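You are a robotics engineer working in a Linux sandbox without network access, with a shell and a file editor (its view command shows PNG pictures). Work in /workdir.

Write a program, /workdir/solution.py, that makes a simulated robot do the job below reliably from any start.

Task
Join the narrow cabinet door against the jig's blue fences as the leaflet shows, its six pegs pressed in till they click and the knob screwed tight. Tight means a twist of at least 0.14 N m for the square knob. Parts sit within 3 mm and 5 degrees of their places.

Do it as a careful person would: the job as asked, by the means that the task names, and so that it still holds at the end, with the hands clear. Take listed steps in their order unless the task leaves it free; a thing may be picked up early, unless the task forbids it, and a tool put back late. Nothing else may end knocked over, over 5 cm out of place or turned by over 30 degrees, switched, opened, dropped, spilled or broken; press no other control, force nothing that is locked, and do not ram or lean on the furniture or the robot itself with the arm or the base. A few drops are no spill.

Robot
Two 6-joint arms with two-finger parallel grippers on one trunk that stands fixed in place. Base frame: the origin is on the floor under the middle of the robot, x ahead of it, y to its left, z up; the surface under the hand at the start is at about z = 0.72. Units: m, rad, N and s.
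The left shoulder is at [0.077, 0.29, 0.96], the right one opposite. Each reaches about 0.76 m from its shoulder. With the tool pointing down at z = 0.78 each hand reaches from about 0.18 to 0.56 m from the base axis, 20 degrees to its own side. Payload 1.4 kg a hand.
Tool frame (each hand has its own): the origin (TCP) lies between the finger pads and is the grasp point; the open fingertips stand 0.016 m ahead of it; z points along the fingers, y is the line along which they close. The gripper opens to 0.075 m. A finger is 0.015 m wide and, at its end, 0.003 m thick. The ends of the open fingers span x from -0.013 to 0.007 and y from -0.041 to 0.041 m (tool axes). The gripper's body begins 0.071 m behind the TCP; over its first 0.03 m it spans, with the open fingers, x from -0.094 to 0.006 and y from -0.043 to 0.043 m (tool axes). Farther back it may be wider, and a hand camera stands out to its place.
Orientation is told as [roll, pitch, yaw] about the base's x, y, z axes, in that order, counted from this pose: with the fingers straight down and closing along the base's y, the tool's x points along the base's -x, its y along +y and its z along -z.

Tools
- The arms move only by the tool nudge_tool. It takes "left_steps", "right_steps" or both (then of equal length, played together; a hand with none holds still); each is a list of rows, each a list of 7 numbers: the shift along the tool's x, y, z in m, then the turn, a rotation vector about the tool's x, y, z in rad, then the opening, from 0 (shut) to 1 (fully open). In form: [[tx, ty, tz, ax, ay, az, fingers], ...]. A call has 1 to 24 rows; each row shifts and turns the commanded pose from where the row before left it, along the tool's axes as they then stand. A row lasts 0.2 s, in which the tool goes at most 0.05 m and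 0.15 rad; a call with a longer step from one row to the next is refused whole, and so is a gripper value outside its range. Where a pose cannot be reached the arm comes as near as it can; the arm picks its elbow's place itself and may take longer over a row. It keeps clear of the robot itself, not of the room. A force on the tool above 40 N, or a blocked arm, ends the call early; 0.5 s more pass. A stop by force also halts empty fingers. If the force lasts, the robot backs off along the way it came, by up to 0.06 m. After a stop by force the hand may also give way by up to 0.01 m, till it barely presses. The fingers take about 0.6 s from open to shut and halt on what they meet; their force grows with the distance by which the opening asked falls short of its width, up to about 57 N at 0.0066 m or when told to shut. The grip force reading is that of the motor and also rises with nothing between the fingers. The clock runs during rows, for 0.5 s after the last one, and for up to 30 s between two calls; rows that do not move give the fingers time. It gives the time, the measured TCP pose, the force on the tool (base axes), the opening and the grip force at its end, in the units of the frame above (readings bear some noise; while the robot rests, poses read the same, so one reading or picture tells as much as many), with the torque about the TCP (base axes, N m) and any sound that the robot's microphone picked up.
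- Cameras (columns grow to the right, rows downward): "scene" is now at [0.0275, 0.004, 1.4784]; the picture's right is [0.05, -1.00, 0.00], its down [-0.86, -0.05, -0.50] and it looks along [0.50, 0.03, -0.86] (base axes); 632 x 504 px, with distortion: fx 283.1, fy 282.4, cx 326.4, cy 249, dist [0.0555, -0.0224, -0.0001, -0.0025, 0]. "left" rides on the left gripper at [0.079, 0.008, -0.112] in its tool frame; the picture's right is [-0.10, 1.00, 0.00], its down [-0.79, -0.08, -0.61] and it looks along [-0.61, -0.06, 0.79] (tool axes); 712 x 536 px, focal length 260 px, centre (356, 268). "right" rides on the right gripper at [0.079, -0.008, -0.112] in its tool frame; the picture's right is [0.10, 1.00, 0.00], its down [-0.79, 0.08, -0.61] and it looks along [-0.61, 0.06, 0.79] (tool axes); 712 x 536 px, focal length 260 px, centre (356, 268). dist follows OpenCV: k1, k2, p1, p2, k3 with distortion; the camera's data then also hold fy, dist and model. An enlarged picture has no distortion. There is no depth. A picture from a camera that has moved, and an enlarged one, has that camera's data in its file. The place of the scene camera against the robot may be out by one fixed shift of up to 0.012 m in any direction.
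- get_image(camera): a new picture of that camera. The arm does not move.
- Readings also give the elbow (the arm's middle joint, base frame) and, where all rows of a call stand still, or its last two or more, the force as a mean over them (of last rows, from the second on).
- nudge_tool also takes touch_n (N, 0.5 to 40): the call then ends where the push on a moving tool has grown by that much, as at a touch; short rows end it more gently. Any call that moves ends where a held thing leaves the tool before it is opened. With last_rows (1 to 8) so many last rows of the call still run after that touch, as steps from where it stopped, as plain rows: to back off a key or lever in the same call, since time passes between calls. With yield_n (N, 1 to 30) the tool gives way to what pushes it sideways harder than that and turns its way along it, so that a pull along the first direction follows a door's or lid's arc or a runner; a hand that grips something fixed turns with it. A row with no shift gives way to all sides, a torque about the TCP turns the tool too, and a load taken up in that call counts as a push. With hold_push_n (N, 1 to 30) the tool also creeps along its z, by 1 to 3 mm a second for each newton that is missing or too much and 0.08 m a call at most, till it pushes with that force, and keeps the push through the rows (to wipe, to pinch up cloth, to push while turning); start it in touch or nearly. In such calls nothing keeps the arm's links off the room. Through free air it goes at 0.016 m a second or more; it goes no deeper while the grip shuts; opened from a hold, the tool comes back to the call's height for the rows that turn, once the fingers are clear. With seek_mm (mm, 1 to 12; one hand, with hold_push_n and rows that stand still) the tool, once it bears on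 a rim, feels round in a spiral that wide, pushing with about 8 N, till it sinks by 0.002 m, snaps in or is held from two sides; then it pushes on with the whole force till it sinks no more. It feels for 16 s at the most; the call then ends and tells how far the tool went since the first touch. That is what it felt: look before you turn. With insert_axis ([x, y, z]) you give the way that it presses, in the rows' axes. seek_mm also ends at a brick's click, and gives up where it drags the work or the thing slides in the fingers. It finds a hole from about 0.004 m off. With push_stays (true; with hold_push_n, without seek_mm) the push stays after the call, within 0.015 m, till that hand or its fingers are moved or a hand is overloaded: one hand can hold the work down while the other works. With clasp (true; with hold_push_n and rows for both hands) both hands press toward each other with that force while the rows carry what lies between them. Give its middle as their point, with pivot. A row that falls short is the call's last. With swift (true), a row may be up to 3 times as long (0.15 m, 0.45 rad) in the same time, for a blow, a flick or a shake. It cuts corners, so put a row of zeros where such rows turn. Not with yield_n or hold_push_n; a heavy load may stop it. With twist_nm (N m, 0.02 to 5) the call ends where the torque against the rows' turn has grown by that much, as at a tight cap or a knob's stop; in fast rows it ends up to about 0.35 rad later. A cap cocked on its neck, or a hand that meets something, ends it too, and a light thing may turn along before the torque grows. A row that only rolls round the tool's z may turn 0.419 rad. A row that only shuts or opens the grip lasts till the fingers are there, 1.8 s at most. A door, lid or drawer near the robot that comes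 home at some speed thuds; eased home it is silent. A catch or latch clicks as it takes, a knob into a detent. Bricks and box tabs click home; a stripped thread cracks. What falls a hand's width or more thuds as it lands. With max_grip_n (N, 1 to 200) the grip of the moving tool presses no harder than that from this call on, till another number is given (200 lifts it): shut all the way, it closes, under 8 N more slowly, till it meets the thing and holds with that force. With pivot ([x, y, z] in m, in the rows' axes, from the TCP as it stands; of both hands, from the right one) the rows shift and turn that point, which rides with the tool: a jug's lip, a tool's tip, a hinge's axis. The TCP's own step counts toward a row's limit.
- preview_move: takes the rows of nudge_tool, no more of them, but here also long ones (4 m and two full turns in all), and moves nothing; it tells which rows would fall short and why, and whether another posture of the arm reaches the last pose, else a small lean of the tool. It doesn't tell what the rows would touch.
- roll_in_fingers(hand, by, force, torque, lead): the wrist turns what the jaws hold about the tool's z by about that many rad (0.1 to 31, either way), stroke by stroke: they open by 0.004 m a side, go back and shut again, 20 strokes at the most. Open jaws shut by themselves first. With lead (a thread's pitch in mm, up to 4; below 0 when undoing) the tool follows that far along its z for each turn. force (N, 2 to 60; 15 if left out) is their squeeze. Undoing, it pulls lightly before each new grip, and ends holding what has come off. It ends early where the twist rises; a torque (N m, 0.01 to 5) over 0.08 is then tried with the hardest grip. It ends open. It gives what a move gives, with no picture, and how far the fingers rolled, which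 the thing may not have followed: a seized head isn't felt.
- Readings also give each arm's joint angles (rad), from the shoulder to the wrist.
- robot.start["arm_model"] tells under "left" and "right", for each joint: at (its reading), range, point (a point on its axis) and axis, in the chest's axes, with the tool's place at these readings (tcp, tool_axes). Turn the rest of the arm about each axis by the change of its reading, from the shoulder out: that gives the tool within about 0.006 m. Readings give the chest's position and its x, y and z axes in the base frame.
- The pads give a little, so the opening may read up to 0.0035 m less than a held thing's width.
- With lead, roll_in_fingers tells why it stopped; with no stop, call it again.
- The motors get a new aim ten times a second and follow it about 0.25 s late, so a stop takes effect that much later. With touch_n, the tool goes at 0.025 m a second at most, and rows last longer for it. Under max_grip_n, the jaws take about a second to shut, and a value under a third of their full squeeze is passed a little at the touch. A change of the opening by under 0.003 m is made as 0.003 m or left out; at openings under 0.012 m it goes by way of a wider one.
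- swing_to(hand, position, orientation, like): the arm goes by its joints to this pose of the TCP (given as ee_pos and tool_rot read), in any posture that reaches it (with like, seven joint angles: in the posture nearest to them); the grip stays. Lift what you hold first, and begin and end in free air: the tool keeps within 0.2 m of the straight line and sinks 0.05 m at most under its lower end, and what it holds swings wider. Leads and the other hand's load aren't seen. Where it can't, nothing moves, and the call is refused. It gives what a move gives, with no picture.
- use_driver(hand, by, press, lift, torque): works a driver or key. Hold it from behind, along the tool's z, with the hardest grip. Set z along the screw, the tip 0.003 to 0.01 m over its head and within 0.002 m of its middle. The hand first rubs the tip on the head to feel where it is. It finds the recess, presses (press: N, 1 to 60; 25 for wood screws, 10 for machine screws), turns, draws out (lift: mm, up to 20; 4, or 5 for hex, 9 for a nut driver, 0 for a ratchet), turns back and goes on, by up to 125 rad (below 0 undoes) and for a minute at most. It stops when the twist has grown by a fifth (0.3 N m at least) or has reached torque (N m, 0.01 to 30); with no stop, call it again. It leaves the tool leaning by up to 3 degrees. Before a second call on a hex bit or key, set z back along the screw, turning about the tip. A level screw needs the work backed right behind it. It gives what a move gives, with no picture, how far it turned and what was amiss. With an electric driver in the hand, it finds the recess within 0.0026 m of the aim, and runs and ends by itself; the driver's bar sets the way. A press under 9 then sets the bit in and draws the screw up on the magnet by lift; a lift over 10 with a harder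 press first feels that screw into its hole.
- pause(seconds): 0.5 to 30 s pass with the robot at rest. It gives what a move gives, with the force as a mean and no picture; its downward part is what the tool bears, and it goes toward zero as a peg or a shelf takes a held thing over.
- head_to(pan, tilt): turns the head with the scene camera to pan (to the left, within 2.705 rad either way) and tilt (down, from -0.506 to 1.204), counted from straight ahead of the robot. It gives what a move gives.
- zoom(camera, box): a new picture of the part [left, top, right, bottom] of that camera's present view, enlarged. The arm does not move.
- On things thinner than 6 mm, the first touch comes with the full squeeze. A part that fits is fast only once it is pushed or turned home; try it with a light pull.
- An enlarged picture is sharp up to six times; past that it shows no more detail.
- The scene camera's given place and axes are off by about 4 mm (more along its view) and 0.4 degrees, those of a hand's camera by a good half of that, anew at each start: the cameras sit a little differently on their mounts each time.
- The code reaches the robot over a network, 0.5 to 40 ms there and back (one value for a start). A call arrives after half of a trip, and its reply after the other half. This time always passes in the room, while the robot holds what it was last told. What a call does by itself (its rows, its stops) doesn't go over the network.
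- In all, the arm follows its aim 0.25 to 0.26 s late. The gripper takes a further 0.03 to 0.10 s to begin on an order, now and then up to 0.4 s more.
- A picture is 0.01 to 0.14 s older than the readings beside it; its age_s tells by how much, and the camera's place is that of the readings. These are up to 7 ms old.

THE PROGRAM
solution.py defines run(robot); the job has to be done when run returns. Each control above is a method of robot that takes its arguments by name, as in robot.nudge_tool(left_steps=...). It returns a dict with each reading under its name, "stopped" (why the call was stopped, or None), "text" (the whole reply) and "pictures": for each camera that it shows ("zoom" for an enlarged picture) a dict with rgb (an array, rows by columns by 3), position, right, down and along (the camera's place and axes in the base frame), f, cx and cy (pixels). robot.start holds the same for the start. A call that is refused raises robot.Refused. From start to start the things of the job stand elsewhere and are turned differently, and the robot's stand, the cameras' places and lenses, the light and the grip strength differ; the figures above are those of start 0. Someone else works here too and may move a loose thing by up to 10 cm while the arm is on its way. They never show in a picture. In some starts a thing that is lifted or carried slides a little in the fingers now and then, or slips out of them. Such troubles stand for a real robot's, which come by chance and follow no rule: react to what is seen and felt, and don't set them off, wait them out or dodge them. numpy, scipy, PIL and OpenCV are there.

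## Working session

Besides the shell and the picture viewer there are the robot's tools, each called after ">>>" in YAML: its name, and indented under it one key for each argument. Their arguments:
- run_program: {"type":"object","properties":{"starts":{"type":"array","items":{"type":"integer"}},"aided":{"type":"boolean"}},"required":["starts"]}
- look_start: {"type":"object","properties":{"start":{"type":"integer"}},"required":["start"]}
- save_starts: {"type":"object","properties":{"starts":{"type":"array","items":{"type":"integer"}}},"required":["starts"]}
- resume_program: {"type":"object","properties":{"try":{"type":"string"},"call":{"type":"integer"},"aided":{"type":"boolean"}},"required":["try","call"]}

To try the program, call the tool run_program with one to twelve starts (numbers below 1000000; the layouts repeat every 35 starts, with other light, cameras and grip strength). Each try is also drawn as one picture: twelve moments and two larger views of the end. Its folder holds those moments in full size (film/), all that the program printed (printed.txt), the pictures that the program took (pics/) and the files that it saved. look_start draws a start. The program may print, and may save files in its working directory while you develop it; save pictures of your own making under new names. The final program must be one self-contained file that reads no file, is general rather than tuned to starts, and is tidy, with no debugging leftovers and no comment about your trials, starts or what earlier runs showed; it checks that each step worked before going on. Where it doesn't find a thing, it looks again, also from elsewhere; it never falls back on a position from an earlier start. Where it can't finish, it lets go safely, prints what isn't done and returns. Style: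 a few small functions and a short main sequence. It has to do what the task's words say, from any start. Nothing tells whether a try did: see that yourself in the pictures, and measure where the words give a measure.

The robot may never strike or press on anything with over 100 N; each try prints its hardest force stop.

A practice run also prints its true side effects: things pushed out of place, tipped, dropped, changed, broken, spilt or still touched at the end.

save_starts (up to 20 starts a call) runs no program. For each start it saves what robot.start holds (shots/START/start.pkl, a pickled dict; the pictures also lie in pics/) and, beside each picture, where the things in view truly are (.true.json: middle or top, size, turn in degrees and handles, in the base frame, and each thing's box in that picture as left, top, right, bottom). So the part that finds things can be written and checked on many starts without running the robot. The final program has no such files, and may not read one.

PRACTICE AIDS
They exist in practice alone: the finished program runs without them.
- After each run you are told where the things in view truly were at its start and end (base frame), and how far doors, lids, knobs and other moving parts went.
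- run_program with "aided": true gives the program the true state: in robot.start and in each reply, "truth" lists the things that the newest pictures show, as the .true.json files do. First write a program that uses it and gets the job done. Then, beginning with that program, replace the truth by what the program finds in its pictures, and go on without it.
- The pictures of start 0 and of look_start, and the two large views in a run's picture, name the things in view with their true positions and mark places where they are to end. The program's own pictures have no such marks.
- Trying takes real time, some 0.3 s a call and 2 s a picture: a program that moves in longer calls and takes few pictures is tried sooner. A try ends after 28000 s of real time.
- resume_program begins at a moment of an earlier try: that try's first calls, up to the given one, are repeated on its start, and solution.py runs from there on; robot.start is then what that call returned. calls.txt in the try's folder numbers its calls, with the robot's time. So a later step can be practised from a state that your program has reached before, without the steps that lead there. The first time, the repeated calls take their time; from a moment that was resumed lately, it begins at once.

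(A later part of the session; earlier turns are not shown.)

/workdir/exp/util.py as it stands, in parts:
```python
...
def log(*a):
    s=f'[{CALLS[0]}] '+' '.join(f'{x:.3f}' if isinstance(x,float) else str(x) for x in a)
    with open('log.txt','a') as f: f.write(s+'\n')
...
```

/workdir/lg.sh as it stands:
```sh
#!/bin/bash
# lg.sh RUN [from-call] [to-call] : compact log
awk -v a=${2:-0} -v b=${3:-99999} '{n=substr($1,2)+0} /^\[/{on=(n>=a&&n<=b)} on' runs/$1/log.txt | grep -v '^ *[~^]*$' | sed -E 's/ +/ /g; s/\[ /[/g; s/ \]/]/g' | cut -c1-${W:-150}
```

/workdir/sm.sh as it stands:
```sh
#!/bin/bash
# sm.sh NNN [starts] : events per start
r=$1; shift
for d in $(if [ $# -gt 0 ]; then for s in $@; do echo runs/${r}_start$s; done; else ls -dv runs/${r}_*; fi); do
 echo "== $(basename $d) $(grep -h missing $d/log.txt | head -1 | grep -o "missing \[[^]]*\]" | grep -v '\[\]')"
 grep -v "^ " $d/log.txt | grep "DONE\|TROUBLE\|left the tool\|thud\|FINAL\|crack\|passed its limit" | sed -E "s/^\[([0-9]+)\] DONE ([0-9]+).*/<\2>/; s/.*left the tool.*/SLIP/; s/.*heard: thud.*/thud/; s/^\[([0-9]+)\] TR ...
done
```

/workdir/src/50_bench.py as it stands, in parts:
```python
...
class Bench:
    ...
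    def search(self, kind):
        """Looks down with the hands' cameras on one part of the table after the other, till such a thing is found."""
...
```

>>> run_program:
  starts: [175,197,200,209,178,181,185,186,188,193,201,203]

```text
start 175: the program ran to its end; ended at 2390 s after 1741 calls; force stops 0; side effects: none; picture: runs/051_start175/film.png
truly, at the start (base frame, m): door stile middle [0.411, 0.11, 0.729], turned -90.0 degrees; door stile middle [0.344, 0.085, 0.729], turned 87.0 degrees; door rail middle [0.398, 0.464, 0.729], turned -99.0 degrees; door rail middle [0.378, 0.33, 0.729], turned -107.0 degrees; knob rail middle [0.51, 0.411, 0.735], turned 42.0 degrees; raised panel middle [0.399, -0.322, 0.729], turned -159.0 degrees; raised panel middle [0.452, -0.163, 0.729], turned -57.0 degrees; walnut peg middle [0.55, -0.18, 0.737], turned -90.0 degrees; walnut peg middle [0.497, -0.301, 0.727], turned 64.0 degrees; walnut peg middle [0.6, -0.226, 0.737], turned -90.0 degrees; square knob middle [0.665, 0.387, 0.732], turned 21.0 degrees; small teal t-shirt middle [0.537, -0.611, 0.746], its own corners (two of the hem, then the upper outer ends) [[0.555, -0.619, 0.721], [0.521, -0.56, 0.721], [0.499, -0.524, 0.725], [0.603, -0.684, 0.721]], the middle of its top edge [0.537, -0.496, 0.721], 24% lying open; peg holder middle [0.575, -0.18, 0.729], turned -90.0 degrees
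truly, at the end (base frame, m): door stile middle [0.516, 0.109, 0.741], turned 90.0 degrees; door stile middle [0.604, 0.11, 0.741], turned -90.0 degrees; door rail middle [0.56, 0.11, 0.741], turned -90.0 degrees; door rail middle [0.56, 0.255, 0.741], turned -89.0 degrees; knob rail middle [0.56, -0.035, 0.747], turned 91.0 degrees; raised panel middle [0.56, 0.037, 0.741], turned -90.0 degrees; raised panel middle [0.56, 0.182, 0.741], turned -90.0 degrees; walnut peg middle [0.525, 0.254, 0.75], turned 116.0 degrees; walnut peg middle [0.595, -0.035, 0.75], turned -75.0 degrees; walnut peg middle [0.525, 0.109, 0.75], turned -180.0 degrees; walnut peg middle [0.595, 0.255, 0.751], turned 118.0 degrees; walnut peg middle [0.595, 0.11, 0.751], turned -44.0 degrees; walnut peg middle [0.525, -0.036, 0.751], turned -59.0 degrees; square knob middle [0.56, -0.035, 0.764], turned -43.0 degrees
done

start 197: the program ran to its end; ended at 2456 s after 1759 calls; force stops 0; side effects: none; picture: runs/051_start197/film.png
truly, at the start (base frame, m): door stile middle [0.413, -0.025, 0.729], turned -92.0 degrees; door stile middle [0.326, -0.058, 0.729], turned 88.0 degrees; door rail middle [0.38, 0.322, 0.729], turned 40.0 degrees; door rail middle [0.376, 0.236, 0.729], turned 89.0 degrees; knob rail middle [0.535, 0.316, 0.735], turned 94.0 degrees; raised panel middle [0.336, -0.365, 0.729], turned -78.0 degrees; raised panel middle [0.45, -0.326, 0.729], turned -63.0 degrees; walnut peg middle [0.494, -0.216, 0.727], turned 107.0 degrees; walnut peg middle [0.55, -0.28, 0.737], turned -90.0 degrees; walnut peg middle [0.513, -0.432, 0.727], turned -137.0 degrees; walnut peg middle [0.582, -0.417, 0.727], turned -26.0 degrees; small teal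 t-shirt middle [0.537, -0.711, 0.746], its own corners (two of the hem, then the upper outer ends) [[0.555, -0.719, 0.721], [0.521, -0.66, 0.721], [0.499, -0.624, 0.725], [0.603, -0.784, 0.721]], the middle of its top edge [0.537, -0.596, 0.721], 24% lying open
truly, at the end (base frame, m): door stile middle [0.604, 0.01, 0.741], turned -90.0 degrees; door stile middle [0.516, 0.009, 0.741], turned 90.0 degrees; door rail middle [0.56, 0.01, 0.741], turned 90.0 degrees; door rail middle [0.56, 0.155, 0.741], turned 90.0 degrees; knob rail middle [0.56, -0.135, 0.747], turned 90.0 degrees; raised panel middle [0.56, -0.063, 0.741], turned 90.0 degrees; raised panel middle [0.56, 0.082, 0.741], turned 90.0 degrees; walnut peg middle [0.525, 0.009, 0.751], turned 165.0 degrees; walnut peg middle [0.595, -0.135, 0.75], turned -75.0 degrees; walnut peg middle [0.595, 0.01, 0.751], turned 162.0 degrees; walnut peg middle [0.595, 0.155, 0.751], turned 164.0 degrees; walnut peg middle [0.525, 0.154, 0.75], turned 179.0 degrees; walnut peg middle [0.525, -0.136, 0.751], turned -91.0 degrees; square knob middle [0.56, -0.135, 0.764], turned -136.0 degrees
truly, parts that move: right hall chest top drawer slides from 0 (shut) to 250 (open) mm: 0 at the start, 0 to 0 on the way, 0 at the end
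done

start 200: the program ran to its end; ended at 2549 s after 1855 calls; force stops 0; side effects: none; picture: runs/051_start200/film.png
truly, at the start (base frame, m): door stile middle [0.415, 0.134, 0.729], turned -93.0 degrees; door stile middle [0.345, 0.159, 0.729], turned 91.0 degrees; door rail middle [0.381, 0.495, 0.729], turned 121.0 degrees; door rail middle [0.384, 0.389, 0.729], turned 144.0 degrees; knob rail middle [0.629, 0.449, 0.735], turned 138.0 degrees; raised panel middle [0.355, -0.169, 0.729], turned -112.0 degrees; raised panel middle [0.447, -0.125, 0.729], turned -90.0 degrees; walnut peg middle [0.547, -0.067, 0.727], turned 106.0 degrees; walnut peg middle [0.556, -0.164, 0.737], turned -91.0 degrees; walnut peg middle [0.511, -0.109, 0.727], turned -140.0 degrees; walnut peg middle [0.675, -0.102, 0.727], turned 98.0 degrees; walnut peg middle [0.606, -0.165, 0.737], turned -91.0 degrees; walnut peg middle [0.729, -0.25, 0.727], turned -132.0 degrees; square knob middle [0.723, 0.337, 0.732], turned 108.0 degrees; small teal t-shirt middle [0.537, -0.561, 0.746], its own corners (two of the hem, then the upper outer ends) [[0.555, -0.569, 0.721], [0.521, -0.51, 0.721], [0.499, -0.474, 0.725], [0.603, -0.634, 0.721]], the middle of its top edge [0.537, -0.446, 0.721], 24% lying open
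truly, at the end (base frame, m): door stile middle [0.516, 0.16, 0.741], turned 90.0 degrees; door stile middle [0.604, 0.16, 0.741], turned -90.0 degrees; door rail middle [0.56, 0.305, 0.741], turned 90.0 degrees; door rail middle [0.56, 0.16, 0.741], turned 90.0 degrees; knob rail middle [0.56, 0.015, 0.747], turned 90.0 degrees; raised panel middle [0.56, 0.232, 0.741], turned -90.0 degrees; raised panel middle [0.56, 0.087, 0.741], turned -90.0 degrees; walnut peg middle [0.595, 0.16, 0.751], turned 180.0 degrees; walnut peg middle [0.595, 0.015, 0.75], turned -75.0 degrees; walnut peg middle [0.525, 0.16, 0.751], turned 149.0 degrees; walnut peg middle [0.595, 0.305, 0.75], turned -163.0 degrees; walnut peg middle [0.525, 0.015, 0.75], turned -76.0 degrees; walnut peg middle [0.525, 0.305, 0.75], turned 123.0 degrees; square knob middle [0.56, 0.015, 0.764], turned 62.0 degrees
done

start 209: the program ran to its end; ended at 2947 s after 2211 calls; force stops 2, the hardest at 41 N; side effects: none; picture: runs/051_start209/film.png
truly, at the start (base frame, m): door stile middle [0.411, 0.06, 0.729], turned -90.0 degrees; door stile middle [0.326, 0.049, 0.729], turned 91.0 degrees; door rail middle [0.319, 0.29, 0.729], turned 6.0 degrees; door rail middle [0.42, 0.39, 0.729], turned -51.0 degrees; knob rail middle [0.458, 0.285, 0.735], turned -68.0 degrees; raised panel middle [0.334, -0.262, 0.729], turned 104.0 degrees; raised panel middle [0.444, -0.201, 0.729], turned 94.0 degrees; walnut peg middle [0.505, -0.193, 0.727], turned 10.0 degrees; walnut peg middle [0.379, -0.155, 0.727], turned -149.0 degrees; walnut peg middle [0.622, -0.341, 0.727], turned -131.0 degrees; walnut peg middle [0.75, -0.194, 0.727], turned -11.0 degrees; walnut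 peg middle [0.657, -0.211, 0.727], turned 49.0 degrees; walnut peg middle [0.476, -0.291, 0.727], turned -119.0 degrees; square knob middle [0.511, 0.435, 0.732], turned 25.0 degrees; peg holder middle [0.575, -0.23, 0.729], turned -90.0 degrees
truly, at the end (base frame, m): door stile middle [0.604, 0.059, 0.741], turned -90.0 degrees; door stile middle [0.516, 0.06, 0.741], turned 90.0 degrees; door rail middle [0.56, 0.204, 0.741], turned 90.0 degrees; door rail middle [0.56, 0.059, 0.741], turned -90.0 degrees; knob rail middle [0.56, -0.086, 0.747], turned -90.0 degrees; raised panel middle [0.56, 0.132, 0.741], turned 90.0 degrees; raised panel middle [0.56, -0.013, 0.741], turned 90.0 degrees; walnut peg middle [0.525, 0.06, 0.751], turned -151.0 degrees; walnut peg middle [0.595, 0.059, 0.75], turned 178.0 degrees; walnut peg middle [0.595, 0.204, 0.751], turned 150.0 degrees; walnut peg middle [0.525, 0.205, 0.751], turned -2.0 degrees; walnut peg middle [0.595, -0.086, 0.751], turned -106.0 degrees; walnut peg middle [0.525, -0.085, 0.751], turned -104.0 degrees; square knob middle [0.56, -0.086, 0.764], turned -60.0 degrees
truly, parts that move: right hall chest top drawer slides from 0 (shut) to 250 (open) mm: 0 at the start, 0 to 0 on the way, 0 at the end
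done

start 178: the program ran to its end; ended at 2419 s after 1747 calls; force stops 0; side effects: none; picture: runs/051_start178/film.png
truly, at the start (base frame, m): door stile middle [0.32, 0.05, 0.729], turned -90.0 degrees; door stile middle [0.226, 0.014, 0.729], turned 89.0 degrees; door rail middle [0.3, 0.378, 0.729], turned -131.0 degrees; door rail middle [0.27, 0.264, 0.729], turned -88.0 degrees; knob rail middle [0.457, 0.359, 0.735], turned -158.0 degrees; raised panel middle [0.243, -0.247, 0.729], turned -106.0 degrees; raised panel middle [0.343, -0.196, 0.729], turned -104.0 degrees; walnut peg middle [0.447, -0.154, 0.727], turned 101.0 degrees; walnut peg middle [0.45, -0.23, 0.737], turned -90.0 degrees; walnut peg middle [0.348, -0.325, 0.727], turned 42.0 degrees; walnut peg middle [0.585, -0.09, 0.727], turned 30.0 degrees; walnut peg middle [0.599, -0.201, 0.727], turned 115.0 degrees; square knob middle [0.533, 0.374, 0.732], turned 20.0 degrees; peg holder middle [0.475, -0.23, 0.729], turned -90.0 degrees; leaflet middle [0.698, 0.175, 0.853], turned -89.0 degrees
truly, at the end (base frame, m): door stile middle [0.504, 0.06, 0.741], turned -90.0 degrees; door stile middle [0.416, 0.059, 0.741], turned 90.0 degrees; door rail middle [0.46, 0.205, 0.741], turned -90.0 degrees; door rail middle [0.46, 0.06, 0.741], turned -90.0 degrees; knob rail middle [0.46, -0.085, 0.747], turned 90.0 degrees; raised panel middle [0.46, -0.013, 0.741], turned -90.0 degrees; raised panel middle [0.46, 0.132, 0.741], turned -90.0 degrees; walnut peg middle [0.425, 0.204, 0.75], turned 75.0 degrees; walnut peg middle [0.495, -0.085, 0.751], turned -120.0 degrees; walnut peg middle [0.425, -0.086, 0.75], turned 150.0 degrees; walnut peg middle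 [0.495, 0.06, 0.751], turned -165.0 degrees; walnut peg middle [0.495, 0.205, 0.75], turned 106.0 degrees; walnut peg middle [0.425, 0.059, 0.751], turned -150.0 degrees; square knob middle [0.46, -0.085, 0.764], turned -44.0 degrees; small teal t-shirt middle [0.437, -0.661, 0.746], its own corners (two of the hem, then the upper outer ends) [[0.455, -0.669, 0.721], [0.421, -0.61, 0.721], [0.399, -0.574, 0.725], [0.503, -0.734, 0.721]], the middle of its top edge [0.437, -0.546, 0.721], 24% lying open
done

start 181: the program ran to its end; ended at 2805 s after 2082 calls; force stops 0; side effects: none; picture: runs/051_start181/film.png
truly, at the start (base frame, m): door stile middle [0.419, 0.061, 0.729], turned -89.0 degrees; door stile middle [0.346, 0.106, 0.729], turned 86.0 degrees; door rail middle [0.353, 0.329, 0.729], turned 120.0 degrees; door rail middle [0.519, 0.296, 0.729], turned 100.0 degrees; knob rail middle [0.625, 0.394, 0.735], turned 82.0 degrees; raised panel middle [0.346, -0.168, 0.729], turned 86.0 degrees; raised panel middle [0.426, -0.34, 0.729], turned -12.0 degrees; walnut peg middle [0.504, -0.131, 0.727], turned 105.0 degrees; walnut peg middle [0.495, -0.19, 0.727], turned 148.0 degrees; walnut peg middle [0.513, -0.301, 0.727], turned 128.0 degrees; walnut peg middle [0.564, -0.14, 0.727], turned 53.0 degrees; walnut peg middle [0.651, -0.207, 0.727], turned 46.0 degrees; walnut peg middle [0.633, -0.315, 0.727], turned 140.0 degrees; square knob middle [0.607, 0.328, 0.732], turned -86.0 degrees; small teal t-shirt middle [0.537, -0.661, 0.746], its own corners (two of the hem, then the upper outer ends) [[0.555, -0.669, 0.721], [0.521, -0.61, 0.721], [0.499, -0.574, 0.725], [0.603, -0.734, 0.721]], the middle of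 its top edge [0.537, -0.546, 0.721], 24% lying open
truly, at the end (base frame, m): door stile middle [0.604, 0.06, 0.741], turned -90.0 degrees; door stile middle [0.516, 0.06, 0.741], turned 90.0 degrees; door rail middle [0.56, 0.205, 0.741], turned 90.0 degrees; door rail middle [0.56, 0.06, 0.741], turned 90.0 degrees; knob rail middle [0.56, -0.085, 0.747], turned -90.0 degrees; raised panel middle [0.56, 0.132, 0.741], turned 90.0 degrees; raised panel middle [0.56, -0.013, 0.741], turned 90.0 degrees; walnut peg middle [0.595, 0.205, 0.75], turned 149.0 degrees; walnut peg middle [0.595, -0.085, 0.75], turned 150.0 degrees; walnut peg middle [0.525, -0.085, 0.75], turned 135.0 degrees; walnut peg middle [0.525, 0.205, 0.751], turned 107.0 degrees; walnut peg middle [0.525, 0.06, 0.75], turned -156.0 degrees; walnut peg middle [0.595, 0.06, 0.75], turned 121.0 degrees; square knob middle [0.56, -0.085, 0.764], turned -134.0 degrees
truly, parts that move: right hall chest top drawer slides from 0 (shut) to 250 (open) mm: 0 at the start, 0 to 0 on the way, 0 at the end
done

start 185: the program ran to its end; ended at 2275 s after 1638 calls; force stops 0; side effects: none; picture: runs/051_start185/film.png
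truly, at the start (base frame, m): door stile middle [0.361, 0.06, 0.729], turned -90.0 degrees; door stile middle [0.28, 0.18, 0.729], turned 89.0 degrees; door rail middle [0.38, 0.316, 0.729], turned 39.0 degrees; door rail middle [0.61, 0.347, 0.729], turned 38.0 degrees; knob rail middle [0.533, 0.44, 0.735], turned -91.0 degrees; raised panel middle [0.297, -0.24, 0.729], turned 65.0 degrees; raised panel middle [0.396, -0.233, 0.729], turned -95.0 degrees; walnut peg middle [0.457, -0.165, 0.727], turned -154.0 degrees; walnut peg middle [0.502, -0.218, 0.737], turned -92.0 degrees; walnut peg middle [0.384, -0.344, 0.727], turned 155.0 degrees; walnut peg middle [0.742, -0.297, 0.727], turned -82.0 degrees; square knob middle [0.517, 0.377, 0.732], turned 9.0 degrees; small teal t-shirt middle [0.487, -0.661, 0.746], its own corners (two of the hem, then the upper outer ends) [[0.505, -0.669, 0.721], [0.471, -0.61, 0.721], [0.449, -0.574, 0.725], [0.553, -0.734, 0.721]], the middle of its top edge [0.487, -0.546, 0.721], 24% lying open
truly, at the end (base frame, m): door stile middle [0.554, 0.06, 0.741], turned -90.0 degrees; door stile middle [0.466, 0.059, 0.741], turned 90.0 degrees; door rail middle [0.51, 0.205, 0.741], turned 90.0 degrees; door rail middle [0.51, 0.06, 0.741], turned -90.0 degrees; knob rail middle [0.51, -0.085, 0.747], turned 90.0 degrees; raised panel middle [0.51, -0.013, 0.741], turned 90.0 degrees; raised panel middle [0.51, 0.132, 0.741], turned -90.0 degrees; walnut peg middle [0.545, 0.06, 0.751], turned -149.0 degrees; walnut peg middle [0.545, -0.085, 0.75], turned -76.0 degrees; walnut peg middle [0.475, -0.086, 0.75], turned -135.0 degrees; walnut peg middle [0.475, 0.204, 0.751], turned 14.0 degrees; walnut peg middle [0.475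, 0.059, 0.75], turned -150.0 degrees; walnut peg middle [0.545, 0.205, 0.751], turned 45.0 degrees; square knob middle [0.51, -0.085, 0.764], turned -59.0 degrees; small teal t-shirt middle [0.487, -0.661, 0.746], its own corners (two of the hem, then the upper outer ends) [[0.505, -0.669, 0.721], [0.471, -0.61, 0.721], [0.449, -0.574, 0.725], [0.553, -0.734, 0.721]], the middle of its top edge [0.487, -0.546, 0.721], 24% lying open
truly, parts that move: right hall chest top drawer slides from 0 (shut) to 250 (open) mm: 0 at the start, 0 to 0 on the way, 0 at the end
done

start 186: the program ran to its end; ended at 917 s after 620 calls; force stops 0; side effects: none; picture: runs/051_start186/film.png
truly, at the start (base frame, m): door stile middle [0.261, 0.06, 0.729], turned -90.0 degrees; door stile middle [0.188, 0.034, 0.729], turned 90.0 degrees; door rail middle [0.229, 0.41, 0.729], turned -64.0 degrees; door rail middle [0.219, 0.308, 0.729], turned -90.0 degrees; knob rail middle [0.369, 0.368, 0.735], turned -52.0 degrees; raised panel middle [0.28, -0.362, 0.729], turned 91.0 degrees; raised panel middle [0.403, -0.418, 0.729], turned -129.0 degrees; walnut peg middle [0.299, -0.11, 0.731], turned 168.0 degrees; walnut peg middle [0.357, -0.233, 0.727], turned 94.0 degrees; walnut peg middle [0.253, -0.172, 0.727], turned 48.0 degrees; walnut peg middle [0.476, -0.14, 0.727], turned -27.0 degrees; walnut peg middle [0.465, -0.239, 0.737], turned -89.0 degrees; walnut peg middle [0.465, -0.285, 0.737], turned -89.0 degrees; square knob middle [0.478, 0.338, 0.732], turned -93.0 degrees; peg holder middle [0.44, -0.24, 0.729], turned -89.0 degrees; leaflet middle [0.648, 0.063, 0.853], turned -102.0 degrees
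truly, at the end (base frame, m): door stile middle [0.454, 0.06, 0.741], turned -90.0 degrees; door stile middle [0.188, 0.034, 0.729], turned 90.0 degrees; door rail middle [0.41, 0.205, 0.741], turned 90.0 degrees; door rail middle [0.41, 0.061, 0.741], turned 90.0 degrees; knob rail middle [0.374, 0.37, 0.735], turned -53.0 degrees; raised panel middle [0.407, -0.018, 0.741], turned -94.0 degrees; raised panel middle [0.411, 0.133, 0.741], turned -90.0 degrees; walnut peg middle [0.299, -0.11, 0.731], turned 168.0 degrees; walnut peg middle [0.357, -0.233, 0.727], turned 94.0 degrees; walnut peg middle [0.253, -0.172, 0.727], turned 48.0 degrees; walnut peg middle [0.476, -0.14, 0.727], turned -27.0 degrees; walnut peg middle [0.465, -0.239, 0.737], turned -89.0 degrees; walnut peg middle [0.465, -0.285, 0.737], turned -89.0 degrees; square knob middle [0.478, 0.338, 0.732], turned -93.0 degrees; small teal t-shirt middle [0.387, -0.661, 0.746], its own corners (two of the hem, then the upper outer ends) [[0.405, -0.669, 0.721], [0.371, -0.61, 0.721], [0.349, -0.574, 0.725], [0.453, -0.734, 0.721]], the middle of its top edge [0.387, -0.546, 0.721], 24% lying open
FAILED Trouble(Trouble("the panel can't be taken"))

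start 188: the program ran to its end; ended at 2633 s after 1989 calls; force stops 0; side effects: none; picture: runs/051_start188/film.png
truly, at the start (base frame, m): door stile middle [0.407, -0.018, 0.729], turned -90.0 degrees; door stile middle [0.323, -0.008, 0.729], turned 89.0 degrees; door rail middle [0.363, 0.335, 0.729], turned 85.0 degrees; door rail middle [0.366, 0.222, 0.729], turned 39.0 degrees; knob rail middle [0.484, 0.272, 0.735], turned -22.0 degrees; raised panel middle [0.343, -0.305, 0.729], turned -96.0 degrees; raised panel middle [0.429, -0.368, 0.729], turned -97.0 degrees; walnut peg middle [0.657, -0.228, 0.727], turned 76.0 degrees; walnut peg middle [0.394, -0.222, 0.727], turned 86.0 degrees; walnut peg middle [0.551, -0.355, 0.727], turned 154.0 degrees; walnut peg middle [0.704, -0.283, 0.737], turned -116.0 degrees; walnut peg middle [0.684, -0.324, 0.737], turned -116.0 degrees; walnut peg middle [0.647, -0.428, 0.727], turned -112.0 degrees; square knob middle [0.599, 0.296, 0.732], turned -176.0 degrees; peg holder middle [0.661, -0.313, 0.729], turned -116.0 degrees
truly, at the end (base frame, m): door stile middle [0.604, 0.01, 0.741], turned -90.0 degrees; door stile middle [0.515, 0.01, 0.741], turned 90.0 degrees; door rail middle [0.56, 0.01, 0.741], turned 90.0 degrees; door rail middle [0.56, 0.155, 0.741], turned 90.0 degrees; knob rail middle [0.56, -0.135, 0.747], turned -90.0 degrees; raised panel middle [0.559, -0.063, 0.741], turned -90.0 degrees; raised panel middle [0.559, 0.082, 0.741], turned 90.0 degrees; walnut peg middle [0.524, 0.155, 0.751], turned 136.0 degrees; walnut peg middle [0.595, 0.01, 0.75], turned -135.0 degrees; walnut peg middle [0.524, 0.01, 0.75], turned 135.0 degrees; walnut peg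 middle [0.524, -0.135, 0.75], turned -69.0 degrees; walnut peg middle [0.595, -0.135, 0.75], turned -98.0 degrees; walnut peg middle [0.595, 0.155, 0.75], turned 116.0 degrees; square knob middle [0.56, -0.135, 0.764], turned 135.0 degrees
done

start 193: the program ran to its end; ended at 1950 s after 1669 calls; force stops 0; side effects: none; picture: runs/051_start193/film.png
truly, at the start (base frame, m): door stile middle [0.417, 0.142, 0.729], turned -90.0 degrees; door stile middle [0.353, 0.107, 0.729], turned 89.0 degrees; door rail middle [0.529, 0.469, 0.729], turned -89.0 degrees; door rail middle [0.368, 0.387, 0.729], turned -115.0 degrees; knob rail middle [0.527, 0.373, 0.735], turned 114.0 degrees; raised panel middle [0.544, -0.364, 0.729], turned 12.0 degrees; raised panel middle [0.383, -0.176, 0.729], turned -100.0 degrees; walnut peg middle [0.498, -0.11, 0.727], turned 102.0 degrees; walnut peg middle [0.471, -0.192, 0.727], turned -141.0 degrees; walnut peg middle [0.384, -0.272, 0.727], turned 173.0 degrees; walnut peg middle [0.742, -0.101, 0.727], turned 73.0 degrees; walnut peg middle [0.703, -0.142, 0.727], turned 20.0 degrees; walnut peg middle [0.647, -0.247, 0.727], turned 6.0 degrees; square knob middle [0.629, 0.439, 0.732], turned 93.0 degrees; peg holder middle [0.575, -0.18, 0.729], turned -90.0 degrees
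truly, at the end (base frame, m): door stile middle [0.604, 0.11, 0.741], turned -90.0 degrees; door stile middle [0.516, 0.109, 0.741], turned 90.0 degrees; door rail middle [0.56, 0.11, 0.741], turned 90.0 degrees; door rail middle [0.56, 0.255, 0.741], turned -90.0 degrees; knob rail middle [0.56, -0.035, 0.747], turned 90.0 degrees; raised panel middle [0.56, 0.037, 0.741], turned 90.0 degrees; raised panel middle [0.559, 0.182, 0.741], turned -90.0 degrees; walnut peg middle [0.595, -0.035, 0.75], turned 166.0 degrees; walnut peg middle [0.595, 0.11, 0.751], turned 121.0 degrees; walnut peg middle [0.525, -0.036, 0.75], turned -177.0 degrees; walnut peg middle [0.767, -0.021, 0.727], turned -114.0 degrees; walnut peg middle [0.594, 0.255, 0.75], turned 134.0 degrees; walnut peg middle [0.525, 0.109, 0.75], turned -180.0 degrees; square knob middle [0.629, 0.439, 0.732], turned 93.0 degrees
truly, parts that move: right hall chest top drawer slides from 0 (shut) to 250 (open) mm: 0 at the start, 0 to 0 on the way, 0 at the end
FAILED Trouble(Trouble("the peg can't be taken"))

start 201: the program ran to its end; ended at 776 s after 537 calls; force stops 0; side effects: none; picture: runs/051_start201/film.png
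truly, at the start (base frame, m): door stile middle [0.408, -0.008, 0.729], turned -91.0 degrees; door stile middle [0.329, 0.0, 0.729], turned 91.0 degrees; door rail middle [0.427, 0.294, 0.729], turned 103.0 degrees; door rail middle [0.401, 0.228, 0.729], turned -90.0 degrees; knob rail middle [0.541, 0.317, 0.735], turned -104.0 degrees; raised panel middle [0.351, -0.273, 0.729], turned -89.0 degrees; raised panel middle [0.455, -0.365, 0.729], turned -177.0 degrees; walnut peg middle [0.513, -0.183, 0.727], turned 108.0 degrees; walnut peg middle [0.501, -0.291, 0.727], turned 118.0 degrees; walnut peg middle [0.423, -0.265, 0.727], turned -7.0 degrees; walnut peg middle [0.657, -0.216, 0.727], turned -102.0 degrees; walnut peg middle [0.6, -0.28, 0.737], turned -90.0 degrees; square knob middle [0.583, 0.247, 0.732], turned -173.0 degrees; peg holder middle [0.575, -0.28, 0.729], turned -90.0 degrees
truly, at the end (base frame, m): door stile middle [0.604, 0.01, 0.741], turned -90.0 degrees; door stile middle [0.329, 0.0, 0.729], turned 91.0 degrees; door rail middle [0.56, 0.155, 0.741], turned 90.0 degrees; door rail middle [0.56, 0.011, 0.741], turned -90.0 degrees; knob rail middle [0.541, 0.317, 0.735], turned -104.0 degrees; raised panel middle [0.557, -0.067, 0.741], turned -94.0 degrees; raised panel middle [0.56, 0.083, 0.741], turned -90.0 degrees; walnut peg middle [0.513, -0.183, 0.727], turned 108.0 degrees; walnut peg middle [0.501, -0.291, 0.727], turned 118.0 degrees; walnut peg middle [0.423, -0.265, 0.727], turned -7.0 degrees; walnut peg middle [0.657, -0.216, 0.727], turned -102.0 degrees; walnut peg middle [0.6, -0.28, 0.737], turned -90.0 degrees; walnut peg middle [0.548, -0.403, 0.727], turned 144.0 degrees; square knob middle [0.583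, 0.247, 0.732], turned -173.0 degrees
FAILED Trouble(Trouble("the panel can't be taken"))

start 203: the program ran to its end; ended at 2520 s after 1894 calls; force stops 0; side effects: none; picture: runs/051_start203/film.png
truly, at the start (base frame, m): door stile middle [0.427, 0.185, 0.729], turned -1.0 degrees; door stile middle [0.339, -0.081, 0.729], turned 85.0 degrees; door rail middle [0.299, 0.3, 0.729], turned -83.0 degrees; door rail middle [0.446, 0.32, 0.729], turned 93.0 degrees; knob rail middle [0.455, 0.252, 0.735], turned -90.0 degrees; raised panel middle [0.397, -0.452, 0.729], turned 112.0 degrees; raised panel middle [0.298, -0.324, 0.729], turned -93.0 degrees; walnut peg middle [0.621, -0.174, 0.727], turned 91.0 degrees; walnut peg middle [0.45, -0.306, 0.727], turned 104.0 degrees; walnut peg middle [0.382, -0.355, 0.727], turned 135.0 degrees; walnut peg middle [0.629, -0.256, 0.727], turned -94.0 degrees; walnut peg middle [0.653, -0.365, 0.727], turned 17.0 degrees; walnut peg middle [0.64, -0.422, 0.727], turned -150.0 degrees; square knob middle [0.611, 0.277, 0.732], turned -176.0 degrees; peg holder middle [0.525, -0.33, 0.729], turned -90.0 degrees; leaflet middle [0.77, -0.116, 0.853], turned -96.0 degrees
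truly, at the end (base frame, m): door stile middle [0.554, -0.04, 0.741], turned -90.0 degrees; door stile middle [0.466, -0.04, 0.741], turned 90.0 degrees; door rail middle [0.51, 0.105, 0.741], turned -90.0 degrees; door rail middle [0.51, -0.04, 0.741], turned -90.0 degrees; knob rail middle [0.51, -0.185, 0.747], turned -90.0 degrees; raised panel middle [0.51, 0.032, 0.741], turned -90.0 degrees; raised panel middle [0.51, -0.113, 0.741], turned 90.0 degrees; walnut peg middle [0.545, -0.04, 0.751], turned 137.0 degrees; walnut peg middle [0.545, -0.185, 0.751], turned -76.0 degrees; walnut peg middle [0.475, -0.185, 0.751], turned -122.0 degrees; walnut peg middle [0.475, 0.105, 0.751], turned 83.0 degrees; walnut peg middle [0.475, -0.04, 0.751], turned 121.0 degrees; walnut peg middle [0.545, 0.105, 0.751], turned 149.0 degrees; square knob middle [0.51, -0.185, 0.764], turned 135.0 degrees
truly, parts that move: right hall chest top drawer slides from 0 (shut) to 250 (open) mm: 0 at the start, 0 to 0 on the way, 0 at the end
done
```

```bash
cd /workdir && bash sm.sh 051
```

```text
== 051_start175 
35:find_again<pick 'the stile is not where it was' <13> [1741] FINAL [[-0.9, -0.4, 0.1], [-1.3, -1.1, 0.1], [-1.3, -1.2, 0.1], [-1.3, -0.7, 0.1], [-1.2, -0.8, 0.1], [-1.0, -0.4, 0.1], [-0.6, -1.3, -0.0]] 

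== 051_start178 
<13> [1747] FINAL [[-0.8, -0.3, 0.0], [-1.4, -1.0, 0.1], [-0.9, -1.1, 0.1], [-1.3, -0.6, 0.1], [-0.9, -0.8, 0.0], [-1.0, -0.4, 0.1], [-0.5, -0.8, 0.0]] 

== 051_start181 
<1> 178:find_again<come_beside 'the panel is not where it was' <13> [2082] FINAL [[-1.0, -0.3, -0.0], [-1.0, -0.9, 0.0], [-1.0, -1.0, -0.0], [-1.4, -0.7, 0.1], [-1.1, -0.6, 0.0], [-1.1, -0.3, -0.0], [-0.5, -0.8, -0.0]] 

== 051_start185 
62:find_again<come_beside 'the stile is not where it was' <1> 167:reach_round<close_on "the fingers don't get round the panel" <13> [1638] FINAL [[-0.8, -0.3, 0.0], [-1.1, -0.8, 0.1], [-0.8, -0.9, 0.1], [-0.9, -0.5, 0.1], [-0.7, -0.8, 0.1], [-0.8, -0.5, 0.0], [-0.4, -0.9, -0.0]] 

== 051_start186 
<0> 98:reach_round<close_on "the fingers don't get round the rail" 112:reach_round<close_on "the fingers don't get round the rail" 149:inspect<slide_home 'the rail is not where it should be' <2> 333:inspect<slide_home 'the rail is not where it should be' <3> 552:slide_home<join 'the panel does not go home' 560:draw_out<fetch "the panel can't be taken" 566:draw_out<fetch "the panel can't be taken" 572:draw_out<fetch "the panel can't be taken" 578:draw_out<fetch "the panel can't be taken" 584:draw_out<fetch "the panel can't be taken" 590:draw_out<fetch "the panel can't be taken" 596:draw_out<fetch "the panel can't be taken" 602:draw_out<fetch "the panel can't be taken" 608:draw_out<fetch "the 

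== 051_start188 
<8> 752:reach_round<close_on "the fingers don't get round the peg" <13> [1989] FINAL [[-1.2, -0.2, 0.0], [-2.2, -0.7, 0.1], [-1.4, -0.9, 0.3], [-2.0, -0.5, 0.1], [-1.5, -0.2, 0.2], [-1.7, -0.4, 0.1], [-1.4, -0.1, 0.1]] 

== 051_start193 
<8> SLIP 801:lose<send 'the peg has slipped out of the fingers' 1023:fit_in<set_peg 'the peg does not go into its place' <11> 1563:draw_out<fetch "the peg can't be taken" 1572:draw_out<fetch "the peg can't be taken" 1579:draw_out<fetch "the peg can't be taken" 1594:draw_out<fetch "the peg can't be taken" 1602:draw_out<fetch "the peg can't be taken" 1609:draw_out<fetch "the peg can't be taken" 1624:draw_out<fetch "the peg can't be taken" 1632:draw_out<fetch "the peg can't be taken" 1639:draw_out<fetch "the peg can't be taken" 1654:draw_out<fetch "the peg can't be taken" 1662:draw_out<fetch "the peg can't be taken" 1669:draw_out<fetch "the peg can't be taken" 

== 051_start197 
<2> 228:find_again<come_beside 'the rail is not where it was' <13> [1759] FINAL [[-0.9, -0.3, 0.0], [-1.2, -0.8, 0.1], [-1.0, -1.1, 0.1], [-0.8, -0.6, 0.0], [-1.0, -0.8, 0.1], [-0.9, -0.6, 0.1], [-0.5, -1.0, -0.0]] 

== 051_start200 
36:find_again<pick 'the stile is not where it was' <3> SLIP 300:lose<send 'the panel has slipped out of the fingers' <13> [1855] FINAL [[-0.9, -0.4, -0.0], [-1.5, -1.1, 0.0], [-1.3, -1.2, -0.1], [-1.2, -0.9, 0.1], [-1.3, -0.5, -0.1], [-1.3, -0.5, 0.0], [-0.7, -0.9, -0.0]] 

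== 051_start201 
33:find_again<pick 'the stile is not where it was' <3> 469:slide_home<join 'the panel does not go home' 477:draw_out<fetch "the panel can't be taken" 483:draw_out<fetch "the panel can't be taken" 489:draw_out<fetch "the panel can't be taken" 495:draw_out<fetch "the panel can't be taken" 501:draw_out<fetch "the panel can't be taken" 507:draw_out<fetch "the panel can't be taken" 513:draw_out<fetch "the panel can't be taken" 519:draw_out<fetch "the panel can't be taken" 525:draw_out<fetch "the panel can't be taken" 531:draw_out<fetch "the panel can't be taken" 537:draw_out<fetch "the panel can't be taken" 

== 051_start203 
<4> 354:find_again<pick 'the knob rail is not where it was' <5> SLIP 437:lose<send 'the stile has slipped out of the fingers' 469:find_again<come_beside 'the stile is not where it was' <8> 938:peg_height<set_peg 'the peg is not in its hole' <13> [1894] FINAL [[-0.7, -0.3, -0.0], [-0.6, -0.9, 0.0], [-0.5, -1.3, 0.1], [-0.9, -0.7, 0.0], [-0.7, -1.0, 0.0], [-0.7, -0.4, 0.0], [-0.3, -0.9, 0.0]] 

== 051_start209 
<11> FORCE40 1355:lower<reach_round 'the hand met something on its way down' 1411:reach_round<close_on "the fingers don't get round the peg" FORCE41 1469:lose<check_hold 'the peg has slipped out of the fingers' <13> [2211] FINAL [[-0.8, -1.4, -0.0], [-0.7, -1.6, -0.0], [-1.0, -1.5, -0.1], [-1.2, -1.4, 0.0], [-1.1, -0.9, -0.0], [-0.8, -1.0, -0.1], [-0.3, -1.0, -0.0]] 
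```

```bash
cd /workdir && W=170 bash lg.sh 051_start201 270 480 | grep -v "press\|>" | head -90
```

```text
[274] o52 inspect rail 0.93 0.90 [-0.1 -0. 0.1]
[274] offset rail -24.835 -13.950 0.021
[277] o53 look right 0.85 arm [-0.6 0.9 0.2 -0. 0.1 0.1] rail 0.85 [0.5 0.1 -0.1]
[282] beside right 22 [0.94 -4.48 -0.22]
[283] o54 look right 0.86 arm [0.7 -0.9 0.2 0. -0.1 -0.2] rail 0.92 [0.6 0.4 0.1]
[283] nudge rail right 14.450 4.487
[289] o55 inspect rail 0.92 0.90 [-0.1 -0.1 0.1]
[289] offset rail -23.272 0.324 -0.489
[292] o56 look left 0.87 arm [-0.7 -1. 0.1 0.1 -0.1 -0.] rail 0.87 [0.2 -0.2 -0.]
[301] beside left 22 [-4.49 -0.92 -0.55]
[303] pushed [-0.2 1. -0.6 -0. 0.3 0.7] [-0.7 -0.2 2.5]
[307] o57 inspect rail 0.88 0.89 [-0.1 -0. 0.1]
[307] offset rail -0.272 0.102 -0.242
[307] DONE 3 476
[307] plan panel right 2.704 1.080
[309] o58 look right 0.81 arm [-1.3 0.7 -1.1 0.1 0.3 -0.2] panel 0.71 [0.4 0.7 -0.2]
[314] grasp right panel [0.35 -0.27 0.72] tilt 20 miss [0.7 -0.1 -0.1 -0.1 0.8 0.2] [-0.9 -1. 0.6]
[314] nipped 75.000
[317] o59 hold panel 0.83 w57.2 [-0.3 -0.1 0.5 0.1 -0.4 -0.1]
[319] o60 hold panel 0.79 w57.2 [0. -0. 0. 0. 0.1 -0.]
[320] o61 look right 0.91 arm [-1.1 0. -0.5 -0.2 0. 0.1]
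[328] put right panel [0.53 -0.06 0.73] miss [1.1 0.5 -1.4 0.1 0.2 -0.1] [-2.6 0.3 8.8]
[333] o62 inspect panel 0.85 0.87 [-0.1 -0.1 0.1]
[333] offset panel -28.370 -6.528 -0.188
[335] o63 look right 0.84 arm [0.4 0.2 0.8 0.1 0.1 -0.] panel 0.87 [0. -0.1 -0.]
[339] beside right 22 [-5.32 -0.02 0.42]
[341] pushed [-3.7 -1.4 -0.6 -0.1 1.7 -0.4] [-5.7 -0.2 2.3]
[345] o64 inspect panel 0.83 0.87 [-0.1 -0.1 0.1]
[345] offset panel -3.244 -5.064 -3.613
[347] o65 look right 0.83 arm [-0.3 0.9 0.5 0. 0.1 0.] panel 0.88 [-0.1 -0.1 -0.]
[352] beside right 22 [-5.44 -0.12 -0.11]
[354] pushed [-4. -1. -0.4 -0.1 1.9 -0.1] [-6.3 0. 2.7]
[358] o66 inspect panel 0.83 0.87 [-0.1 -0.1 0.1]
[358] offset panel -3.257 -5.063 -3.593
[360] o67 look right 0.82 arm [-0.2 0.5 0.6 0. 0.1 -0.] panel 0.87 [-0.1 -0.1 -0.]
[367] beside right 22 [-4.4 0.04 -0.77]
[369] pushed [-3.9 -2.5 -0.4 -0.1 2.1 -0.5] [-5.3 0.6 3.6]
[373] o68 inspect panel 0.82 0.87 [-0.1 -0.1 0.1]
[373] offset panel -3.224 -5.055 -3.626
[375] o69 look right 0.84 arm [-0.2 0.3 0.4 -0. 0. 0.] panel 0.90 [-0.1 -0. -0.]
[382] beside right 22 [-4.89 0.04 -0.76]
[384] pushed [-3.6 -2.5 -0.6 -0.4 1.8 -0.3] [-3.3 1.7 7.5]
[388] o70 inspect panel 0.83 0.87 [-0.1 -0.1 0.1]
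[388] offset panel -3.229 -5.069 -3.628
[390] o71 look right 0.83 arm [-0.6 1.1 0.3 -0.1 0. 0.] panel 0.89 [-0.1 -0.1 -0.]
[398] beside right 22 [-5.58 -0.61 -0.27]
[400] pushed [-4.2 -1.4 -0.6 0.2 1.8 -0.2] [-4.7 0.6 6.1]
[404] o72 inspect panel 0.82 0.87 [-0.1 -0.1 0.1]
[404] offset panel -3.224 -5.088 -3.639
[406] o73 look right 0.82 arm [0.2 0. 0.3 0.1 0.1 -0.] panel 0.87 [-0.1 -0.1 -0.]
[409] beside right 22 [-5.68 -0.1 -0.6]
[411] pushed [-3.3 -1.3 -0.5 0.3 2.1 -0.4] [-2.8 2.8 8.5]
[415] o74 inspect panel 0.83 0.87 [-0.1 -0.1 0.1]
[415] offset panel -3.230 -5.085 -3.631
[417] o75 look right 0.81 arm [-0.3 0.4 0.2 0. 0. 0.] panel 0.86 [-0.1 -0.1 -0.]
[421] beside right 22 [-4.49 -0.06 0.09]
[423] pushed [-4.4 -1.6 -1.5 0.2 2.5 -0.3] [-6.6 -0.5 3.8]
[427] o76 inspect panel 0.83 0.87 [-0.1 -0.1 0.1]
[427] offset panel -3.226 -5.083 -3.625
[429] o77 look right 0.81 arm [-0. 0.3 0.5 0. 0.1 -0.] panel 0.86 [-0.1 -0.1 -0.]
[433] beside right 22 [-4.96 -0.18 0.2]
[435] pushed [-3.7 -1.1 -0.7 0.1 1.9 -0.4] [-6.5 -0.3 3.6]
[439] o78 inspect panel 0.83 0.87 [-0.1 -0.1 0.1]
[439] offset panel -3.228 -5.072 -3.619
[441] o79 look right 0.84 arm [0.1 -0.1 0.3 0. 0.1 -0.1] panel 0.88 [-0.1 -0.1 -0.]
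[450] beside right 22 [-4.38 0.53 -0.18]
[452] pushed [-3. 1. -0.1 0.9 2.2 -0.5] [-6.6 -0.1 4.1]
[456] o80 inspect panel 0.83 0.87 [-0.1 -0.1 0.1]
[456] offset panel -3.223 -5.101 -3.619
[458] o81 look right 0.82 arm [-0.1 0.5 0.2 -0. 0. 0.] panel 0.86 [-0.1 -0.1 -0.1]
[466] beside right 22 [-5.4 -0.05 -0.12]
[468] pushed [-3.8 -0.9 -0.6 0. 2. -0.] [-6.5 -0.1 4.8]
[469] TROUBLE slide_home < join < go_on < attempt Trouble('the panel does not go home')
[477] fallen panel [(1.51, 0.69, 6), (1.51, 0.69, 5), (1.51, 0.67, 5)]
[477] o82 found, missing [] [('knob', 0.68, 0), ('panel', 0.69, 6)]
[477] TROUBLE draw_out < fetch < join < go_on < attempt Trouble("the panel can't be taken")
```

```bash
cd /workdir && W=170 bash lg.sh 051_start186 90 560 | grep  "offset\|TROUBLE\|DONE\|put\|grasp\|nudge\|pushed" | head -90
```

```text
[98] grasp left rail [0.23 0.42 0.72] tilt -37 miss [0.6 0.2 4.6 1.1 0.4 -0.3] [-2. -0.3 9.5]
[98] TROUBLE reach_round < close_on < pick < fetch < join < go_on < attempt Trouble("the fingers don't get round the rail")
[112] grasp left rail [0.23 0.42 0.72] tilt -37 miss [1.7 2.1 4.9 1.2 0.4 0.] [-2.4 -2.2 8.4]
[112] TROUBLE reach_round < close_on < pick < fetch < join < go_on < attempt Trouble("the fingers don't get round the rail")
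[132] grasp left rail [0.23 0.42 0.72] tilt -33 miss [0.4 0. -0.5 -0.3 0.9 -0.1] [-0.7 0.4 -1.4]
[144] put left rail [0.37 0.2 0.73] miss [1.8 -0.5 1. 1.1 0.3 -0.7] [-0.9 -0.3 3.7]
[149] TROUBLE inspect < slide_home < join < go_on < attempt Trouble('the rail is not where it should be')
[185] grasp left rail [0.38 0.2 0.73] tilt -15 miss [-0. -0. -0.4 0.2 0.5 0.] [-0.4 0.9 2.]
[198] put left rail [0.39 0.2 0.73] miss [-1.2 0.8 -1.7 0.2 0.7 0.1] [-1.2 -0.3 3.6]
[203] offset rail -29.113 -10.651 0.382
[220] nudge rail left 11.151 3.580
[226] offset rail -28.710 -1.043 -1.260
[235] pushed [-1. 0.2 0.5 -0.7 1.7 0.7] [-3.6 -0.2 1.2]
[239] offset rail -0.306 -0.986 -0.273
[239] DONE 1 470
[245] grasp right panel [0.41 -0.41 0.72] tilt 20 miss [0.6 -0.5 0.5 0.1 0.4 -0.] [-1.2 0.4 1.3]
[256] put right panel [0.38 0.13 0.73] miss [-0.7 -1.4 -0.5 -0.5 0.4 -0.1] [-2.5 -3.4 4.9]
[261] offset panel -30.580 -8.781 -0.136
[274] pushed [1. 0.4 0.7 0.3 0.3 -0.4] [-2.8 -2.1 0.7]
[278] offset panel 0.008 -8.244 0.054
[285] nudge panel left 9.744 3.643
[291] offset panel -0.169 -0.267 -0.100
[291] DONE 2 540
[303] grasp right rail [0.23 0.32 0.72] tilt 54 miss [0. -0. -1. -0.3 0.4 -0.1] [0. -0.2 0.2]
[328] put right rail [0.39 0.06 0.73] miss [1.6 1.2 -3.6 0.6 0.3 0.1] [0.3 0.4 4.4]
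[333] TROUBLE inspect < slide_home < join < go_on < attempt Trouble('the rail is not where it should be')
[346] grasp right rail [0.38 0.06 0.73] tilt 30 miss [0.2 -0.1 0.7 -0. 0.2 -0.2] [-1.5 -2.1 0.5]
[360] put right rail [0.37 0.06 0.73] miss [-1. -0.8 -1.3 -0.7 0.6 0.1] [-2.4 -3.2 7.8]
[365] offset rail -42.094 -10.219 0.673
[373] nudge rail left 10.719 3.523
[379] offset rail -41.408 -0.773 -2.587
[391] pushed [1.2 0.1 1.8 0.2 0.7 -0.7] [-3.2 -0.4 1.8]
[395] offset rail -0.340 -0.298 -0.173
[395] DONE 3 700
[404] grasp right panel [0.28 -0.35 0.72] tilt 10 miss [-0.4 0.4 -0.6 0.7 1.1 0.1] [-0.7 0.7 0.9]
[416] put right panel [0.38 -0.01 0.73] miss [-1.4 -0.7 -0.4 -0.2 0.6 -0.1] [-1.3 -0.6 4.]
[421] offset panel -31.420 -7.837 -0.121
[432] pushed [-3.7 -1.1 -0.8 0. 2. -0.6] [-3.4 -0.1 3.5]
[436] offset panel -3.239 -6.479 -3.610
[448] pushed [-3.7 -0.6 -0.7 0.4 2.3 -0.5] [-5.4 -0.2 3.4]
[452] offset panel -3.233 -6.403 -3.605
[462] pushed [-3.2 -1.1 -0.8 0.2 2.2 -0.8] [-4.4 0.3 5.]
[466] offset panel -3.243 -6.421 -3.623
[474] pushed [-3.2 -1.6 -0.6 0.5 3. -0.9] [-5.8 -1.2 4.]
[478] offset panel -3.234 -6.416 -3.611
[487] pushed [-2.9 -0.8 -0.6 0.3 2.8 -0.8] [-6.6 -0.5 4.6]
[491] offset panel -3.234 -6.422 -3.617
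[501] pushed [-3.2 -0.9 -0.4 0.6 3. -0.6] [-7.4 -0.2 5.7]
[505] offset panel -3.233 -6.426 -3.604
[513] pushed [-2.9 0.8 -0.6 1. 2.7 -1.] [-7.5 -0.3 7.6]
[517] offset panel -3.232 -6.420 -3.609
[527] pushed [-2.9 -0.6 -1.1 0.3 2.7 -0.9] [-6.1 -0.1 4.3]
[531] offset panel -3.270 -6.432 -3.620
[539] pushed [-3.5 -1.4 -0.9 0.4 2.7 -0.9] [-7.5 -0.2 3.1]
[543] offset panel -3.226 -6.190 -3.597
[551] pushed [-3.1 -0.1 -0.8 0.8 2.7 -0.7] [-7. 0.1 7.]
[552] TROUBLE slide_home < join < go_on < attempt Trouble('the panel does not go home')
[560] TROUBLE draw_out < fetch < join < go_on < attempt Trouble("the panel can't be taken")
```

```bash
cd /workdir && python - <<'EOF'
import glob,re
rows=[]
for f in sorted(glob.glob('runs/0[345]*_start*/log.txt')):
    done=0; seq={2:[],4:[],0:[],6:[]}
    for l in open(f):
        m=re.search(r'DONE (\d+)',l)
        if m: done=int(m.group(1))+1
        m=re.search(r'offset (panel|stile) (\S+) (\S+) (\S+)',l)
        if m and done in seq: seq[done].append(tuple(float(x) for x in m.groups()[1:]))
    for k in seq:
        s=seq[k]
        for a,b in zip(s,s[1:]):
            if a[0]<-10 and b[0]>-10: rows.append((k,a[1],b,f.split('/')[1]))
for k in (2,4):
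    print('slot',k)
    r=sorted([x for x in rows if x[0]==k],key=lambda x:x[1])
    for x in r[:22]: print('  %.1f'%x[1],[round(v,1) for v in x[2]],x[3])
    print(len(r), 'jams:',[(round(x[1],1),[round(v,1) for v in x[2]],x[3]) for x in r if x[2][0]<-2 and abs(x[2][2])>2])
EOF
```

```text
slot 2
  -8.8 [-0.2, -9.3, 0.1] 051_start209
  -8.8 [0.0, -8.2, 0.1] 051_start186
  -8.1 [0.0, -8.2, -0.0] 051_start175
  -7.5 [-0.1, -7.7, 0.1] 051_start185
  -7.2 [-0.2, -7.3, -0.0] 050_start153
  -7.0 [-0.1, -6.9, -0.0] 051_start193
  -6.9 [-0.1, -6.7, 0.1] 051_start201
  -6.8 [-0.1, -6.7, 0.0] 051_start200
  -6.7 [-0.1, -6.8, -0.1] 051_start181
  -6.6 [-0.1, -6.5, -0.1] 051_start203
  -6.5 [-0.1, -6.6, -0.1] 041_start10
  -6.4 [0.0, -6.7, 0.1] 047_start122
  -6.1 [-0.3, -5.7, 0.1] 051_start188
  -6.0 [-0.0, -5.6, 0.1] 046_start105
  -5.9 [-0.1, -5.7, -0.0] 047_start125
  -5.8 [-0.2, -5.5, 0.0] 048_start139
  -5.6 [-0.1, -5.7, 0.0] 041_start6
  -5.6 [-0.2, -5.6, -0.0] 046_start115
  -5.4 [-0.1, -5.4, 0.0] 048_start136
  -5.2 [-0.2, -5.7, -0.1] 041_start8
  -5.1 [-0.1, -5.1, -0.0] 048_start129
  -5.1 [-0.1, -5.2, 0.0] 048_start131
66 jams: []
slot 4
  -7.8 [-3.2, -6.5, -3.6] 051_start186
  -7.0 [0.0, -5.7, -0.0] 051_start178
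  -6.9 [-0.1, -5.7, 0.0] 050_start173
  -6.6 [-0.1, -5.5, -0.1] 051_start193
  -6.5 [-3.2, -5.1, -3.6] 051_start201
  -6.3 [-0.3, -5.5, 0.0] 050_start155
  -6.3 [-0.2, -5.6, -0.0] 051_start203
  -6.3 [-0.3, -5.7, 0.0] 051_start209
  -6.0 [-0.2, -5.5, 0.1] 051_start188
  -5.9 [0.1, -5.0, -0.1] 051_start175
  -5.8 [-0.2, -5.2, -0.1] 047_start119
  -5.7 [-0.3, -5.1, -0.2] 051_start181
  -5.5 [0.0, -5.6, -0.1] 051_start185
  -5.5 [-0.1, -5.3, -0.0] 051_start197
  -5.4 [-0.1, -5.1, -0.0] 048_start131
  -5.2 [-0.2, -5.7, 0.1] 046_start110
  -5.1 [-0.3, -4.9, 0.0] 046_start108
  -5.0 [-0.0, -4.9, -0.1] 046_start106
  -5.0 [-0.2, -4.5, -0.0] 051_start200
  -4.7 [-0.1, -4.4, 0.1] 050_start166
  -4.7 [0.0, -4.6, 0.0] 048_start134
  -4.6 [-0.3, -4.6, 0.1] 041_start2
66 jams: [(-7.8, [-3.2, -6.5, -3.6], '051_start186'), (-6.5, [-3.2, -5.1, -3.6], '051_start201')]
```

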